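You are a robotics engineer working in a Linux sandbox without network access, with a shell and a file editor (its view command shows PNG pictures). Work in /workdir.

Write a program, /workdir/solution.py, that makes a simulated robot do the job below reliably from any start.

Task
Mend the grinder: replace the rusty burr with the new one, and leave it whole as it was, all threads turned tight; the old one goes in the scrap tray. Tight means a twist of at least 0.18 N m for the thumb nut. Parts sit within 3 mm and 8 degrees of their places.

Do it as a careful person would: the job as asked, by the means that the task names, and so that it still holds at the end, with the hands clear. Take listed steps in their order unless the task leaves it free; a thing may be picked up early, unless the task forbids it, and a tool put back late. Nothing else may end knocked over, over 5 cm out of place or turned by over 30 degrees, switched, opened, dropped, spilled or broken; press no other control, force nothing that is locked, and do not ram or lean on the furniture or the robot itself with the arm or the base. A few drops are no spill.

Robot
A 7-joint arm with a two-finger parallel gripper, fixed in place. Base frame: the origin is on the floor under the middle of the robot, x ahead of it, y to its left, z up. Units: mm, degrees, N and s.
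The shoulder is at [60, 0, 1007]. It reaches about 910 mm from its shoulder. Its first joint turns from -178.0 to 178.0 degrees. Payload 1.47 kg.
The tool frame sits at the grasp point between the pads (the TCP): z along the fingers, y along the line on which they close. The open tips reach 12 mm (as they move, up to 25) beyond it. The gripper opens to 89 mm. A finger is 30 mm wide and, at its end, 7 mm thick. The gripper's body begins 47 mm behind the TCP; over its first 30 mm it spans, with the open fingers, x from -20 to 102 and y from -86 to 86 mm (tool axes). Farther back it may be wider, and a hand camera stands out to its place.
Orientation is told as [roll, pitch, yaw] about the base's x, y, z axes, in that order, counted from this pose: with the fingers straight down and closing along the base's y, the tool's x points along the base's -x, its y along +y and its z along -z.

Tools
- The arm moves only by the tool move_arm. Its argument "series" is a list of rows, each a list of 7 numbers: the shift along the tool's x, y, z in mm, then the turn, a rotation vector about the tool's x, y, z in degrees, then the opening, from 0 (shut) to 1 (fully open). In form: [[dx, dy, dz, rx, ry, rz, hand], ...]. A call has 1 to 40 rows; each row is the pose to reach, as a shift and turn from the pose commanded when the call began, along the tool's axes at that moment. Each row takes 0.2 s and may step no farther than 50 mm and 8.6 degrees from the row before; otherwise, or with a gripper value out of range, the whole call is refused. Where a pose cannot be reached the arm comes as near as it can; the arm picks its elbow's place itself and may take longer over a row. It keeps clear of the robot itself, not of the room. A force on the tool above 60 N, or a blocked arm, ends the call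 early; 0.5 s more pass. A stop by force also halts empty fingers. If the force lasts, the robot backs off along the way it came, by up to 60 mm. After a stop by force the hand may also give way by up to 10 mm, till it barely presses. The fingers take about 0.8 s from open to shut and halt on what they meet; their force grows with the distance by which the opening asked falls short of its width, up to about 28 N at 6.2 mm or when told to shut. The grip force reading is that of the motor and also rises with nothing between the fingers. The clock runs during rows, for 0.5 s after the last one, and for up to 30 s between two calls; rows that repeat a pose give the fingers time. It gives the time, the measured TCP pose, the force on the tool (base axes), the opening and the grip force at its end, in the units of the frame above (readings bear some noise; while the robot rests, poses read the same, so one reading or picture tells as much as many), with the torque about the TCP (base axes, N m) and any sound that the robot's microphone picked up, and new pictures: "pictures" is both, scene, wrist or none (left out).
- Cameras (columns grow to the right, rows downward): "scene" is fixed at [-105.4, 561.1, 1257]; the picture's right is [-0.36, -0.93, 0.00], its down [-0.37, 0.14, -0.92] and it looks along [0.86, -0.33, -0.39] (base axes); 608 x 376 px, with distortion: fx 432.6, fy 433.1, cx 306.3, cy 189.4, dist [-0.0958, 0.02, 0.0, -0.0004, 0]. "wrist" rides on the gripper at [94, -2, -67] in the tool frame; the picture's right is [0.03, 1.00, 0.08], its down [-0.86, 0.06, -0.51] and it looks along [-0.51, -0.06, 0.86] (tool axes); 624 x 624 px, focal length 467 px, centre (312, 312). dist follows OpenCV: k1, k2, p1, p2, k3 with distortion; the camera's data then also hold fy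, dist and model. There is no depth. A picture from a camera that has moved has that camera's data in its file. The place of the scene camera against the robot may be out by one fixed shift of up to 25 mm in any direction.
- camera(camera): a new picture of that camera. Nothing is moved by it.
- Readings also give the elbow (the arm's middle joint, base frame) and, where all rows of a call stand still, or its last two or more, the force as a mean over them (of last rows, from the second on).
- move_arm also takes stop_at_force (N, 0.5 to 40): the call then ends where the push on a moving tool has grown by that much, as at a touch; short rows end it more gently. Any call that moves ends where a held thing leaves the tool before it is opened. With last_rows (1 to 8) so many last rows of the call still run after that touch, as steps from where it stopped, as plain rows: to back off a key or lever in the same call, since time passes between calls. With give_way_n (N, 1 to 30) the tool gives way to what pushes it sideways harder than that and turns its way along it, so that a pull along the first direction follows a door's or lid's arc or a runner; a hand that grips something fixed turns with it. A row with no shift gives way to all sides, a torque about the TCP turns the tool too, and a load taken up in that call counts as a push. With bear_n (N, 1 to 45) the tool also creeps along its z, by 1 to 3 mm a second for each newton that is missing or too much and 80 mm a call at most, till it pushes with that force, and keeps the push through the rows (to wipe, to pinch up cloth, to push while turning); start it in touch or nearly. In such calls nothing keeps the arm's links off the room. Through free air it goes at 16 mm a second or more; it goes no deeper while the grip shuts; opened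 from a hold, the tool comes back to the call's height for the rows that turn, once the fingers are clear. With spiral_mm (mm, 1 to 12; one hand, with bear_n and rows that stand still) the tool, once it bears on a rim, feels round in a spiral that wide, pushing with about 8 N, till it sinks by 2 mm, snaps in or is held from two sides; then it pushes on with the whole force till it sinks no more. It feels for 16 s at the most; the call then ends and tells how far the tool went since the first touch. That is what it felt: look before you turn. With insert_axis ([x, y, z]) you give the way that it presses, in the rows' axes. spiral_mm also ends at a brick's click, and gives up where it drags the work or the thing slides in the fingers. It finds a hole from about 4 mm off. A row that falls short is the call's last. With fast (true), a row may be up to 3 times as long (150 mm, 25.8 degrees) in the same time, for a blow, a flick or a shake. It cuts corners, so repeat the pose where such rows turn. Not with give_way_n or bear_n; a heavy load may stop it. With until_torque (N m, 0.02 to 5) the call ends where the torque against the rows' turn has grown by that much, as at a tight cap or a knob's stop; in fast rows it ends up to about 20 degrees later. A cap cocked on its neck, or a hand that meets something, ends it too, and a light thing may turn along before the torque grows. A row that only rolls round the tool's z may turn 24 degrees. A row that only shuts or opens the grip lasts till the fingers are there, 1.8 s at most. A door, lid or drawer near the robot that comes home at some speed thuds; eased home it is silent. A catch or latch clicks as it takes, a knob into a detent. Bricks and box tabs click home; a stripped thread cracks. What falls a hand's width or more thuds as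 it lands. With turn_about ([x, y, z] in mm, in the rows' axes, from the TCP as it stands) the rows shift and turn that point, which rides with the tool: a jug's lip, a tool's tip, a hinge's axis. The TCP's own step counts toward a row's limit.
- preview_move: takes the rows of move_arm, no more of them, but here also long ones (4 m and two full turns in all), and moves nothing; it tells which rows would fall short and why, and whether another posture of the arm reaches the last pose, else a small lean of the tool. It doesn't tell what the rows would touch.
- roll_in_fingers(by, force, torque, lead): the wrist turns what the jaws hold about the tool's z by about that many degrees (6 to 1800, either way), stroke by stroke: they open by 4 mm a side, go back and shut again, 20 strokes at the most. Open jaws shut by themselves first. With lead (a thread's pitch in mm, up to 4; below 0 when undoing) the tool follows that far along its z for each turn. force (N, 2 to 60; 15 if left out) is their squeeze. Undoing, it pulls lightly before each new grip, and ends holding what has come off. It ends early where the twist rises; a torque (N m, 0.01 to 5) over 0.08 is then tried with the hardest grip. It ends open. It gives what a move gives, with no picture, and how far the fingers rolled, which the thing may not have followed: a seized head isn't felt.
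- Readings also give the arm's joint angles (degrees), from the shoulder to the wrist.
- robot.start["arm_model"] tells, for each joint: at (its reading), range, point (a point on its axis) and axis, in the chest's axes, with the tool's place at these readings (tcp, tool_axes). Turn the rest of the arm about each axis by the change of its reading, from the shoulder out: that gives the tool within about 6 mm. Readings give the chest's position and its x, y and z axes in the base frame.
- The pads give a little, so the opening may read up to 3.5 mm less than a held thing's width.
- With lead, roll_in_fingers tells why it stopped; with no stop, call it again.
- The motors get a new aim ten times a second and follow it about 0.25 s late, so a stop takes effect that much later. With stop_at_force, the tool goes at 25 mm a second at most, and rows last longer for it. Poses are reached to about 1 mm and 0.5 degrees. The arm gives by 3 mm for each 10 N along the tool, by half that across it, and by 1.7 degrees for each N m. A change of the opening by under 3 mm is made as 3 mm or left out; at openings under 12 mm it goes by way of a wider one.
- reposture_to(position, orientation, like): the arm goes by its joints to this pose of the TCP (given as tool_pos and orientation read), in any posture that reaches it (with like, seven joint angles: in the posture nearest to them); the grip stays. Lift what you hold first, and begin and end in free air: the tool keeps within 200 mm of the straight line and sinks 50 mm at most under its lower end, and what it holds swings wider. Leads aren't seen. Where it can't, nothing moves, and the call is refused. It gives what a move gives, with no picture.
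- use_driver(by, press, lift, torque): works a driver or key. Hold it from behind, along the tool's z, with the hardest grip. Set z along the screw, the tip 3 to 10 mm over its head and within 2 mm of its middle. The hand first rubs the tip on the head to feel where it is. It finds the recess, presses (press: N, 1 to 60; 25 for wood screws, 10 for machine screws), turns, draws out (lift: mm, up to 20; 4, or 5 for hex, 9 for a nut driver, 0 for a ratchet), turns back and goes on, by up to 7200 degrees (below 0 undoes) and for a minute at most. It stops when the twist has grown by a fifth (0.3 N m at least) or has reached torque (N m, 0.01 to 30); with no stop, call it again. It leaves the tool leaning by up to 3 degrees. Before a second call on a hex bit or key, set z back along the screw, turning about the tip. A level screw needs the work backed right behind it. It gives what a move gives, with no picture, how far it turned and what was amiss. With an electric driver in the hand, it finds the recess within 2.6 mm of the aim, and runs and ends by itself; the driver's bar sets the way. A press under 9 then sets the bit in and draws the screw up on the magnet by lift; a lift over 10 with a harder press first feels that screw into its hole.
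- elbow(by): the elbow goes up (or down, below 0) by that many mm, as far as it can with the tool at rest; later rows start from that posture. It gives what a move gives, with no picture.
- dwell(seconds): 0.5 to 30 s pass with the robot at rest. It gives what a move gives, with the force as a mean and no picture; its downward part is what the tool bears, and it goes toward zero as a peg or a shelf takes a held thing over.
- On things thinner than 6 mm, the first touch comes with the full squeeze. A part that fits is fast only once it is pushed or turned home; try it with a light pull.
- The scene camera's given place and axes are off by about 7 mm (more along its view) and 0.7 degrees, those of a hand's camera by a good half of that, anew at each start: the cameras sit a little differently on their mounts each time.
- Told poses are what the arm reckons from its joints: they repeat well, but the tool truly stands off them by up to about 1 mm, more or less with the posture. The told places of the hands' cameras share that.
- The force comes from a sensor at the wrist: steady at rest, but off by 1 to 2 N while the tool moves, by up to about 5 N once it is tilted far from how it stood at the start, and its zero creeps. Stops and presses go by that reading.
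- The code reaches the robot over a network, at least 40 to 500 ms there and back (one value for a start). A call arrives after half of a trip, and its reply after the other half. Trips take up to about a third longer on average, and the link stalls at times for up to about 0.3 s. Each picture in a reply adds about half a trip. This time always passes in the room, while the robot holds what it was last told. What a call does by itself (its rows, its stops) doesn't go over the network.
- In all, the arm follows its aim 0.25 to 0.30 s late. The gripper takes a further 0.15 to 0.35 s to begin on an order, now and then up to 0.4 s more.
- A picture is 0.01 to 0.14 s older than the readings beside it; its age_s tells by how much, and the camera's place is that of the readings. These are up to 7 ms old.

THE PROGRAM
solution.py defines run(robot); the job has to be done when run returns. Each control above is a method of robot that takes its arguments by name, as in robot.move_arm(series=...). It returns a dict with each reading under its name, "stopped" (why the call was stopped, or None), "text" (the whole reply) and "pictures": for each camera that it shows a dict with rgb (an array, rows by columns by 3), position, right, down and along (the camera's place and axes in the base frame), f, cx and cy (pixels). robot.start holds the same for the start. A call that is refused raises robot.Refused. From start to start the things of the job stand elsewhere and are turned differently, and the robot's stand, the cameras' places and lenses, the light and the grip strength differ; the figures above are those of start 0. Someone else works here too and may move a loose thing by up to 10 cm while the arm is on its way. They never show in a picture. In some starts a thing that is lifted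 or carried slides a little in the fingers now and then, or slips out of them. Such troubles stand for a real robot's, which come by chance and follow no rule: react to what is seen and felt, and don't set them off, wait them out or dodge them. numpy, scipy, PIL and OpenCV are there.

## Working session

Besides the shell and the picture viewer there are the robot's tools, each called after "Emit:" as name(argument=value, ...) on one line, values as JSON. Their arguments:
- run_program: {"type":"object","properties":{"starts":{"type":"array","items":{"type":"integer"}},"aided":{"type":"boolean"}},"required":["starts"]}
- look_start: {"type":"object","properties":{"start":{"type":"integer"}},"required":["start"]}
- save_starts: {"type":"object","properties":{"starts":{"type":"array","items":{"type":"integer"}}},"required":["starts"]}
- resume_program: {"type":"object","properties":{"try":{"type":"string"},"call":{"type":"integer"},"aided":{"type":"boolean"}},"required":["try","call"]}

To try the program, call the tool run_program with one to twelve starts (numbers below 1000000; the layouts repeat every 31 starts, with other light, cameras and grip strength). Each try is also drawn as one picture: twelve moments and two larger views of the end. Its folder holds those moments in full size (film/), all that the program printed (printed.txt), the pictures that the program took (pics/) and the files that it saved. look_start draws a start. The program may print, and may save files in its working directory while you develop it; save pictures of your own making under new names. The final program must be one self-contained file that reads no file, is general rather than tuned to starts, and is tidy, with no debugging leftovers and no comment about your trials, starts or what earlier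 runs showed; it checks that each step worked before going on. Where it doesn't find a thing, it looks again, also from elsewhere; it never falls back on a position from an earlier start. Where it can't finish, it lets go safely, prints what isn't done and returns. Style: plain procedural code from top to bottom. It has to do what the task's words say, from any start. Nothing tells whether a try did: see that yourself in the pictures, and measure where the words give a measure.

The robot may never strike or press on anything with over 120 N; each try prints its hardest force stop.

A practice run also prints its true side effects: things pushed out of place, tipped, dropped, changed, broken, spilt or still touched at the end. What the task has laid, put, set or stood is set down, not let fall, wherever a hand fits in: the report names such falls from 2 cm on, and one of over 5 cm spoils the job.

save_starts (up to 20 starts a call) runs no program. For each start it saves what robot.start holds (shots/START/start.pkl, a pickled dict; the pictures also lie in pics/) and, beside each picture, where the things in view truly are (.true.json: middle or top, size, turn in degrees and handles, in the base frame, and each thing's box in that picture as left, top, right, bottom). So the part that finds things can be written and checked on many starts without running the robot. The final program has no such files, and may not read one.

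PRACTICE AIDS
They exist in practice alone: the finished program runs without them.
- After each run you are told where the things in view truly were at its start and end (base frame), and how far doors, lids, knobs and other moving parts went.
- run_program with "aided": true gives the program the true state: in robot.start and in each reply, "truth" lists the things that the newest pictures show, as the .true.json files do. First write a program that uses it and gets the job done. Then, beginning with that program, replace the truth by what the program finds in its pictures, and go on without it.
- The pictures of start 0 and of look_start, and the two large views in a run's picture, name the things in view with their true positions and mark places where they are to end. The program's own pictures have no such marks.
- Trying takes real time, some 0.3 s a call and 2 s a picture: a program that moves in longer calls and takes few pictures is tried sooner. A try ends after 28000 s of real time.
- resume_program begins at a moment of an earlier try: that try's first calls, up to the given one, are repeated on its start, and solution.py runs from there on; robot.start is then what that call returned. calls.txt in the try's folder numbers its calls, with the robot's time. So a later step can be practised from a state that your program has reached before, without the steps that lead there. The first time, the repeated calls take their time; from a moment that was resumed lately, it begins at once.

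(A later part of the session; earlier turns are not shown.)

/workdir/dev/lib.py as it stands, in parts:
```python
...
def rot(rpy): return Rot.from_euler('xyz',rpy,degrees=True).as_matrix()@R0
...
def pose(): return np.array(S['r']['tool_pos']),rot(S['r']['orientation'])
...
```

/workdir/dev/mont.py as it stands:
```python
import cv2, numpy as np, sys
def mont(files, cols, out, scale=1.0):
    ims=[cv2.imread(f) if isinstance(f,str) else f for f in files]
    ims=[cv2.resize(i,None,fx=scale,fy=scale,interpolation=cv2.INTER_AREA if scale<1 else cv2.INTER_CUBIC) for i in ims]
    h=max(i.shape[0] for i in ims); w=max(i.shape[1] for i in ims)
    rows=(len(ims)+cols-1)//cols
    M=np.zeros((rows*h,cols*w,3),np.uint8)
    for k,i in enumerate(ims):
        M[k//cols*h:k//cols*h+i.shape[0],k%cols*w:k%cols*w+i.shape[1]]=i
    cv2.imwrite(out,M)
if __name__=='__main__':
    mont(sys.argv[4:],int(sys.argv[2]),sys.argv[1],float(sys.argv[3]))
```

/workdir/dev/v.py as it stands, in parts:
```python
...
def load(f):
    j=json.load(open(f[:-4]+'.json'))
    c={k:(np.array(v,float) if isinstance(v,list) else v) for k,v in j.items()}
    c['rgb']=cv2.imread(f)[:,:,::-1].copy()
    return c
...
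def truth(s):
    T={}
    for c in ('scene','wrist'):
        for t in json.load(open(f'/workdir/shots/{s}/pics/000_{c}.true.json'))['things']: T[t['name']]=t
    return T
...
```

```bash
cd /workdir; ls runs/013_start0
python3 - <<'E'
import sys; sys.path.insert(0,'dev')
from mont import mont; import pickle
ims=[]
for s in (2,6,9):
    L=pickle.load(open(f'runs/013_start{s}/log.pkl','rb'))
    ims+=[L[i]['cam']['rgb'][:,:,::-1] for i in (1,2,3,4,7,9,10,11)]
mont(ims,4,'/tmp/a.png',0.55)
E
```

```text
calls.txt
film
film.png
log.pkl
pics
printed.txt
solution.py
truth.pkl
```

View /tmp/a.png

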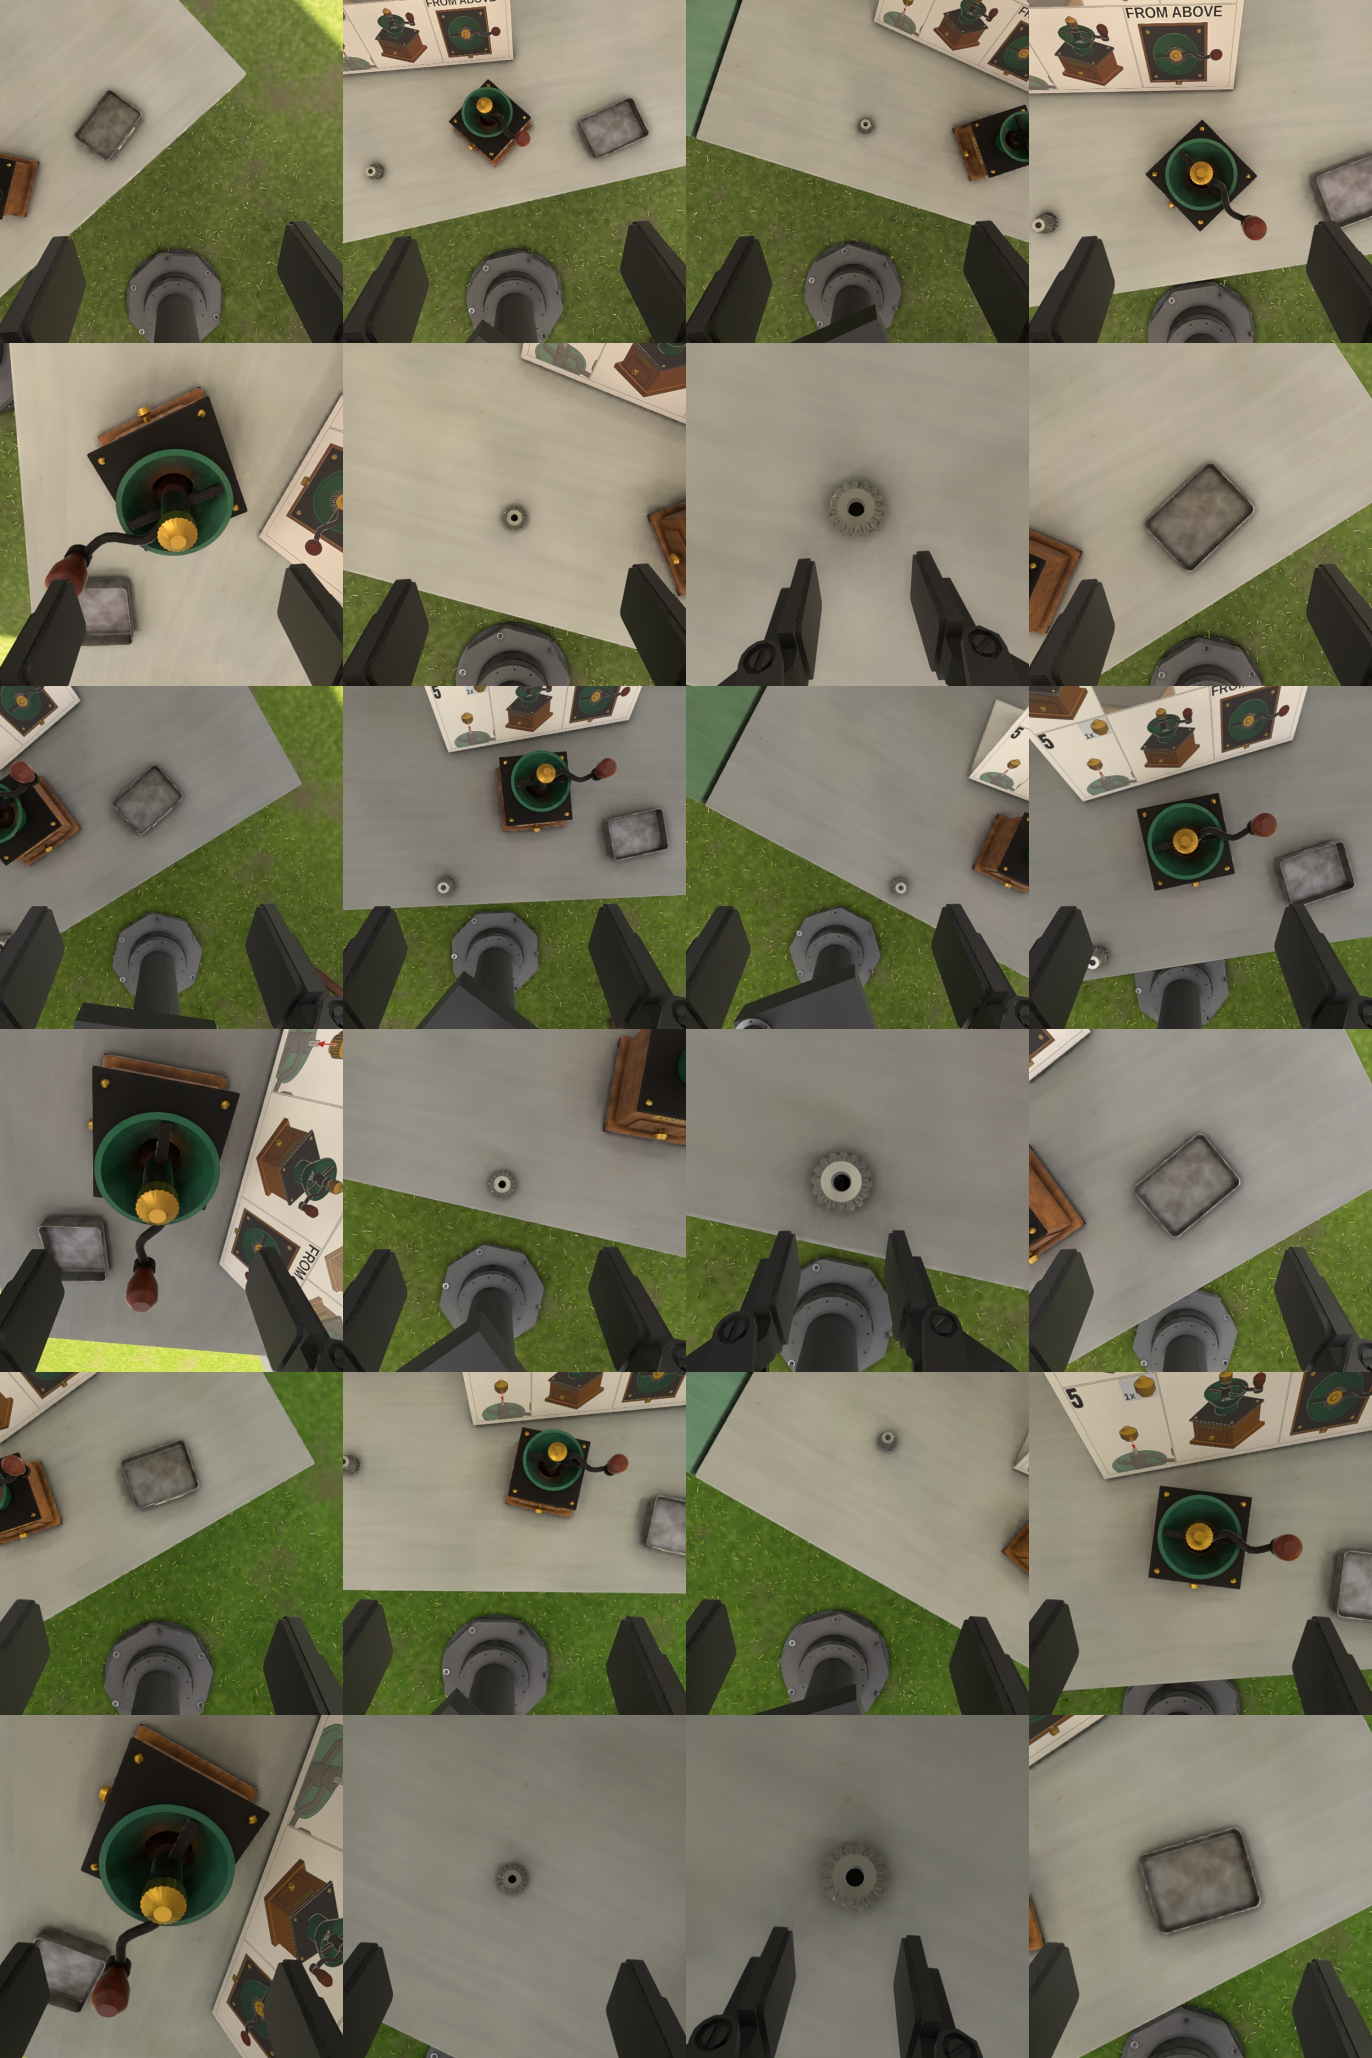

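```bash
cd /workdir; mkdir -p src; cat > src/a_base.py <<'E'
"""Mend the coffee grinder: strip its shaft, swap the burr and build it up again.

Units are mm, degrees and N. Poses are 4 x 4 matrices in the base frame. All things are found
by fitting their outlines to pictures of the wrist camera, which is first calibrated on the grinder.
"""
import cv2
import numpy as np
from scipy import ndimage
from scipy.spatial.transform import Rotation

SHOULDER = np.array([60.0, 0.0, 1007.0])
WRIST_BEHIND, WRIST_ASIDE, ARM_SPAN = 247.0, 76.0, 646.0
FULL_OPENING = 88.8
UP = np.array([0.0, 0.0, 1.0])
TIGHT = 0.27

state = {}
poses = {}


class Setback(Exception):
    """A step did not work, but may be tried again."""


class Stuck(Exception):
    """The job cannot go on."""


# ---------------------------------------------------------------- geometry

def turn(vector):
    return Rotation.from_rotvec(np.asarray(vector, float), degrees=True).as_matrix()


def turn_vector(axes):
    return Rotation.from_matrix(axes).as_rotvec(degrees=True)


def frame(place=(0, 0, 0), axes=None):
    pose = np.eye(4)
    pose[:3, 3] = place
    if axes is not None:
        pose[:3, :3] = axes
    return pose


def upright(place, yaw):
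    return frame(place, turn(UP * yaw))


def shifted(pose, shift):
    return frame(pose[:3, 3] + shift, pose[:3, :3])


def turned_about(pose, pivot, vector):
    return frame(pivot, turn(vector)) @ frame(-pivot) @ pose


def apply(pose, points):
    return np.asarray(points, float) @ pose[:3, :3].T + pose[:3, 3]


def wrap(angle, period=360.0):
    return (angle + period / 2) % period - period / 2


def bearing(vector):
    return float(np.degrees(np.arctan2(vector[1], vector[0])))


def heading(angle):
    return np.array([np.cos(np.radians(angle)), np.sin(np.radians(angle)), 0.0])


def swing(direction):
    """The shortest turn that takes straight up to this direction."""
    axis = np.cross(UP, direction)
    sine = np.linalg.norm(axis)
    return axis * np.degrees(np.arctan2(sine, direction[2])) / max(sine, 1e-12)


def tilt_of(pose):
    return float(np.degrees(np.arccos(np.clip(pose[2, 2], -1, 1))))


def apart(first, second):
    """The level distance between two poses."""
    return float(np.linalg.norm(first[:2, 3] - second[:2, 3]))


# ---------------------------------------------------------------- the things, at their nominal size

def lathe(*profile, x=0.0, y=0.0):
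    angles = np.radians(np.arange(0, 360, 7.5))
    return np.vstack([np.c_[x + r * np.cos(angles), y + r * np.sin(angles), np.full(len(angles), z)]
                      for r, z in profile])


def box(xs, ys, zs):
    return np.array([[x, y, z] for x in xs for y in ys for z in zs], float)


def rod(start, end, radius):
    ball = lathe(*[(radius * np.cos(a), radius * np.sin(a)) for a in np.radians([-75, -40, 0, 40, 75])])[::4]
    return np.vstack([ball + start, ball + end])


E
cat > src/b_shapes.py <<'E'
# A shape is a list of convex pieces from the bottom up: (corners, the cue that marks its edge, whether it hides).
CRANK_ARM = [(9, 0, 5), (27, 7.5, 5), (58, -7.5, 5), (78, 0, 5)]
BURR = lathe((17.8, 0), (17.8, 8), (10.4, 26))
SHAPES = {
    "grinder": [(box((-60, 60), (-60, 60), (77, 80)), "dark", True)]
    + [(lathe((3, 80), (2.2, 82), (0.5, 83), x=x, y=y), "brass", True) for x in (-50, 50) for y in (-50, 50)]
    + [(lathe((4.6, 80), (4.6, 156), (2.6, 171)), None, True)],
    "rusty burr": [(BURR, "red", True)],
    "new burr": [(BURR, None, True), (lathe((5.5, 0)), "dark", False),
                 (lathe((5.5, 26)), "any", False), (lathe((10.4, 26)), "any", False)],
    "hopper": [(lathe((25, 0), (25, 23)), "green", True), (lathe((25, 23), (47, 51.5)), "green", True),
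               (lathe((42.5, 51.5)), "shade", False), (box((-40, 40), (-3, 3), (46, 51)), "not green", True),
               (lathe((10.4, 40), (10.4, 66)), "not green", True)],
    "crank": [(rod(a, b, 3.4), "dark", True) for a, b in zip(CRANK_ARM, CRANK_ARM[1:])]
    + [(lathe((10.4, 0), (10.4, 10)), "dark", True), (lathe((7.5, 2), (7.5, 9), x=84), "dark", True),
       (lathe((6, 9), (12, 27), (11.5, 35), (6, 42), x=84), "red", True)],
    "thumb nut": [(lathe((9, 0), (13, 5), (13, 17), (4.7, 25)), "brass", True)],
}


E
cat > src/c_fit.py <<'E'
# ---------------------------------------------------------------- fitting shapes to pictures

def fingertip(width):
    """How far the tips reach beyond the TCP at this opening."""
    return float(np.interp(width, [0, 22, 40, 53, 71, 89], [24.6, 25.3, 24.2, 22.5, 18.5, 12.3]))


def finger_pieces(width):
    tip, pieces = fingertip(width), []
    for side in (-1, 1):
        pad, back, knuckle, link = side * (width / 2 + np.array([0, 7.5, 15, 42]))
        pieces.append(box((-15, 15), (pad, back), (tip, tip - 40)))
        pieces.append(box((-15, 15), (pad, knuckle), (tip - 17, tip - 50)))
        pieces.append(np.vstack([box((-17, 17), (pad, knuckle + side * 3), (tip - 38,)),
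                                 box((-17, 17), (side * 5, link), (-55,))]))
    return pieces


def make_view(picture, tool, width):
    """Turn a wrist picture into maps of the cues that tell the things apart, with the bench top as grey."""
    rgb = cv2.GaussianBlur(np.asarray(picture["rgb"], np.float32), (0, 0), 0.7)
    sample = rgb[::6, ::6].reshape(-1, 3)
    balanced = sample / state["grey"] * state["grey"].mean()
    plain = (balanced.min(1) > 0.75 * balanced.max(1)) & (sample.mean(1) > 70)
    if plain.mean() > 0.05:
        state["grey"] = np.median(sample[plain], axis=0)
    r, g, b = np.moveaxis((rgb / state["grey"]).astype(np.float32), 2, 0)
    green = np.clip((np.minimum(g, 1.5 * b) - r) / (g + r + 0.12), 0, 0.3)
    cues = {"dark": -np.minimum(np.maximum(r, g), 1.2), "shade": -2 * g, "any": (r + g + b) / 2,
            "green": 2 * green, "not green": -2 * green,
            "brass": np.clip((np.minimum(g, 1.1 * r) - b) / (g + b + 0.12), 0, 0.5) * 1.5,
            "red": np.clip((r - g) / (r + g + 0.12), 0, 0.35) * 2}
    axes = np.column_stack([picture["right"], picture["down"], picture["along"]])
    axes = Rotation.from_matrix(axes).as_matrix()
    return {"colour": np.dstack([r, g, b]), "cues": cues, "told": frame(picture["position"], axes),
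            "f": np.array([picture["f"], picture.get("fy", picture["f"])]), "tool": tool, "width": width,
            "centre": np.array([picture["cx"], picture["cy"]]) - 0.5, "size": rgb.shape[:2]}


def eye_of(view):
    return view["told"] @ state["mount"]


def project(view, points, mount=None):
    eye = eye_of(view) if mount is None else view["told"] @ mount
    local = (points - eye[:3, 3]) @ eye[:3, :3]
    return view["centre"] + view["f"] * local[..., :2] / np.maximum(local[..., 2:], 5.0)


def point_at(view, pixel, height):
    """Where the ray through a pixel meets the level plane at this height."""
    eye = eye_of(view)
    ray = eye[:3, :3] @ np.append((np.asarray(pixel) - view["centre"]) / view["f"], 1.0)
    return eye[:3, 3] + ray * (height - eye[2, 3]) / ray[2]


def read(image, pixels):
    pixels = pixels.astype(np.float32)
    return cv2.remap(image, pixels[..., 0], pixels[..., 1], cv2.INTER_LINEAR, borderMode=cv2.BORDER_REPLICATE)


def cover(mask, pixels, margin):
    hull = cv2.convexHull(np.round(np.clip(pixels, -5000, 5000)).astype(np.int32))
    cv2.fillConvexPoly(mask, hull, 1)
    if margin:
        cv2.polylines(mask, [hull], True, 1, 2 * margin)


def corners_of(name, pose):
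    return [apply(pose, corners * state["scale"]) for corners, _, hides in SHAPES[name] if hides]


def hidden_by(view, others):
    """The pixels that the fingers and some other things, given by name and pose, cover."""
    mask = np.zeros(view["size"], np.uint8)
    for corners in finger_pieces(view["width"]):
        cover(mask, project(view, apply(view["tool"], corners)), 3 if state["calibrated"] else 20)
    for name, pose in others.items():
        for corners in corners_of(name, pose):
            cover(mask, project(view, corners), 5)
    return mask


def outline(view, name, pose, hidden):
    """The visible edges of a thing: for each piece its cue, and points in the thing's frame, pixels and normals."""
    hidden, edges = hidden.copy(), []
    for corners, cue, hides in reversed(SHAPES[name]):
        pixels = project(view, apply(pose, corners * state["scale"]))
        if cue:
            order = cv2.convexHull(pixels.astype(np.float32), returnPoints=False)[:, 0]
            order = np.append(order, order[0])
            sides = np.diff(pixels[order], axis=0)
            lengths = np.linalg.norm(sides, axis=1) + 1e-9
            run = np.append(0, np.cumsum(lengths))
            marks = np.arange(1.5, run[-1], 3.0)
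            side = np.searchsorted(run, marks) - 1
            points = np.column_stack([np.interp(marks, run, corners[order, k]) for k in range(3)])
            spots = project(view, apply(pose, points * state["scale"]))
            normals = sides[side][:, ::-1] * [1, -1] / lengths[side, None]
            seen = np.all((spots > 4) & (spots < np.array(view["size"][::-1]) - 5), axis=1)
            seen[seen] = hidden[tuple(np.round(spots[seen]).astype(int).T[::-1])] == 0
            if seen.any():
                edges.append((cue, points[seen], spots[seen], normals[seen]))
        if hides:
            cover(hidden, pixels, 2)
    return edges


def match_edges(view, name, pose, hidden, reach):
    """Search across the outline for the picture's edges: points, matched pixels, normals, offsets, success."""
    steps, found = np.arange(-reach - 2, reach + 2.01, 0.5), []
    for cue, points, spots, normals in outline(view, name, pose, hidden):
        profile = read(view["cues"][cue], spots[:, None] + steps[None, :, None] * normals[:, None])
        profile = ndimage.gaussian_filter1d(profile, 1.2, axis=1, mode="nearest")
        drop = profile[:, :-6] - profile[:, 6:]
        drop = np.abs(drop) if cue == "any" else drop
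        best = 1 + np.argmax(drop[:, 1:-1] * (1 - 0.4 * (steps[4:-4] / reach) ** 2), axis=1)
        before, peak, after = (drop[np.arange(len(best)), best + k] for k in (-1, 0, 1))
        bend = np.minimum(before - 2 * peak + after, -1e-6)
        offsets = steps[3:-3][best] + 0.5 * np.clip((before - after) / (2 * bend), -1.5, 1.5)
        found.append((points, spots + normals * offsets[:, None], normals, offsets, peak > 0.07))
    if not found:
        return np.zeros((0, 3)), np.zeros((0, 2)), np.zeros((0, 2)), np.zeros(0), np.zeros(0, bool)
    return tuple(np.concatenate(column) for column in zip(*found))


def fit(name, guess, views, slack, others=None, reaches=(12, 6, 3), scale_slack=0.0, mount_slack=(0,) * 6):
    """Refine a thing's pose on its edges; return it and the share of its outline that the pictures bear out.

    slack says how far the guess may be off: along and about the base's axes, with 0 for what is known.
    The common scale of the parts and the camera's mount are refined too where they are given slack.
    """
    spread = np.array([*slack, scale_slack, *mount_slack], float)
    free = np.flatnonzero(spread)
    scale, mount, values = state["scale"], state["mount"], np.zeros(len(free))
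    masks = [hidden_by(view, others or {}) for view in views]

    def unpack(values):
        change = np.zeros(len(spread))
        change[free] = values * spread[free]
        return (frame(guess[:3, 3] + change[:3], turn(change[3:6]) @ guess[:3, :3]),
                scale * (1 + change[6]), mount @ frame(change[7:10], turn(change[10:])))

    def misses(values, matches):
        pose, size, eye = unpack(values)
        return np.concatenate([((project(view, apply(pose, points * size), eye) - targets) * normals).sum(1)[good]
                               for view, (points, targets, normals, _, good) in zip(views, matches)])

    pose = guess
    for reach in reaches:
        matches = [match_edges(view, name, pose, mask, reach) for view, mask in zip(views, masks)]
        for _ in range(4):
            miss = misses(values, matches)
            slopes = np.column_stack([(misses(values + step, matches) - miss) / 1e-3
                                      for step in 1e-3 * np.eye(len(free))])
            weighted = slopes.T / (1 + (miss / (0.25 * reach)) ** 2) / 4
            values = values - np.linalg.solve(weighted @ slopes + np.eye(len(free)), weighted @ miss + values)
        pose, state["scale"], state["mount"] = unpack(values)
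    total = sum(len(match[0]) for match in matches)
    return pose, float(np.sum(np.abs(misses(values, matches)) < 1.3)) / max(total, 25)


E
cat > dev/off.py <<'E'
import glob, pickle, sys, time
for _f in sorted(glob.glob('/workdir/src/*.py')): exec(compile(open(_f).read(),_f,'exec'))
sys.path.insert(0,'/workdir/dev')
from mont import mont
np.set_printoptions(precision=2,suppress=True,linewidth=170)
def toolof(r): return frame(r['tool_pos'],Rotation.from_euler('xyz',r['orientation'],degrees=True).as_matrix()@np.diag([-1.,1,-1]))
def reset():
    state.clear(); poses.clear(); state.update(grey=np.array([130.,130,130]),mount=np.eye(4),scale=1.0,calibrated=False,held=None)
def views_of(d):
    L=pickle.load(open(d+'/log.pkl','rb'))
    return [make_view(r['cam'],toolof(r),r['gripper_width']) for r in L],L
def tscale(T):
    g=T['coffee grinder']; return sum(g['size'])/(134+142+173)*0.95/0.9386
def draw(view,items,others=None,z=1,crop=None,hide=True):
    im=(np.clip(view['colour']/1.7,0,1)**0.75*255).astype(np.uint8)[:,:,::-1].copy()
    im=cv2.resize(im,None,fx=z,fy=z,interpolation=cv2.INTER_CUBIC)
    m=hidden_by(view,others or {})
    allp=[]
    for n,p in items.items():
        for cue,pts,sp,no in outline(view,n,p,m):
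            allp.append(sp)
            for q in sp:
                x,y=((q+0.5)*z).astype(int); im[y,x]=(255,0,255); im[y,x-1]=(255,0,255)
    if hide:
        cs,_=cv2.findContours(cv2.resize(m,None,fx=z,fy=z,interpolation=cv2.INTER_NEAREST),cv2.RETR_LIST,cv2.CHAIN_APPROX_NONE); cv2.drawContours(im,cs,-1,(255,255,0))
    if crop and allp:
        a=np.vstack(allp); c=(a.min(0)+a.max(0))/2*z
        im=cv2.getRectSubPix(im,(crop,crop),(float(int(c[0]))+.5,float(int(c[1]))+.5))
    return im
E
cat > /tmp/t.py <<'E'
exec(open('dev/off.py').read())
ims=[];C={}
for s in (0,1,2,3,4,5,6,9,13,15,22,27):
    reset(); d=f'runs/013_start{s}'; V,L=views_of(d); T=pickle.load(open(d+'/truth.pkl','rb'))
    h=T['hopper']; g=T['coffee grinder']; ts=tscale(T); state['scale']=ts
    SHAPES['whole']=SHAPES['grinder']+[(c+[0,0,80],cue if i<3 else None,hh) for i,(c,cue,hh) in enumerate(SHAPES['hopper'])]
    P=upright([*h['centre'][:2],g['foot_top_z'][0]],g['yaw'])
    t0=time.time(); Q=P
    for rs in ((25,12),(6,3,3)):
        oth={'crank':shifted(Q,UP*146*ts),'thumb nut':shifted(Q,UP*156*ts)}
        Q,q=fit('whole',Q,V[4:9],(20,20,20,0,0,5),oth,rs,0.03,(5,5,5,.6,.6,.6))
    state['calibrated']=True
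    print(s,round(q,2),Q[:3,3]-P[:3,3],round(bearing(Q[:,0])-g['yaw'],1),round(state['scale']/ts,4),state['mount'][:3,3],turn_vector(state['mount'][:3,:3]),round(time.time()-t0,1))
    C[s]=(Q,state['scale'],state['mount'])
    if s==6:
        ts=state['scale']
        for i in (5,7): ims.append(draw(V[i],{'whole':Q,'crank':shifted(Q,UP*146*ts),'thumb nut':shifted(Q,UP*156*ts)},z=1.5))
mont(ims,2,'/tmp/a.png'); pickle.dump(C,open('dev/cal.pkl','wb'))
E
python3 /tmp/t.py
```

```text
0 0.88 [ 0.57 -0.43 -2.26] 0.8 1.0149 [-0.85 -4.25  9.17] [-0.72  0.59 -0.49] 0.1
1 0.78 [ 0.66  0.07 -1.64] -0.2 1.0076 [-2.77 -0.84  1.71] [-0.08 -0.44  0.04] 0.1
2 0.89 [-0.34  1.77 -2.65] -0.2 1.0153 [-0.92  2.35 -2.6 ] [-0.43 -0.1   0.56] 0.1
3 0.89 [ 0.21  0.18 -3.23] 0.2 1.0176 [ -1.23   1.03 -10.28] [-0.21  0.31 -0.06] 0.1
4 0.88 [ 1.23 -0.72 -2.35] 0.2 1.011 [-0.71 -2.37  7.39] [-0.21  0.37 -0.5 ] 0.1
5 0.91 [-0.47  0.73 -1.78] -0.5 1.0136 [-1.99 -2.98 -4.65] [-0.23 -0.55  0.36] 0.1
6 0.87 [-0.46 -0.19 -2.85] 0.3 1.0102 [-2.44 -3.57 -1.68] [-0.08 -0.48  0.1 ] 0.1
9 0.8 [ 0.04 -0.02 -2.8 ] 0.2 1.0108 [ 0.6  -1.73 -0.57] [-0.44 -0.14 -0.09] 0.1
13 0.89 [ 0.19 -0.15 -1.36] -0.5 1.0105 [ 0.42 -2.21 -0.99] [ 0.57 -0.04 -0.05] 0.1
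15 0.83 [-0.2   0.93 -1.57] 0.5 1.0112 [ 4.14 -4.16 -7.04] [-0.04 -0.32 -0.25] 0.1
22 0.85 [-0.03  0.25 -2.13] 0.3 1.0089 [-1.97  2.12 -2.96] [-0.03  0.02  0.1 ] 0.1
27 0.89 [-0.65  0.1  -3.75] -0.1 1.023 [-3.34  0.08 -5.65] [-0.31  0.45 -0.12] 0.1
```

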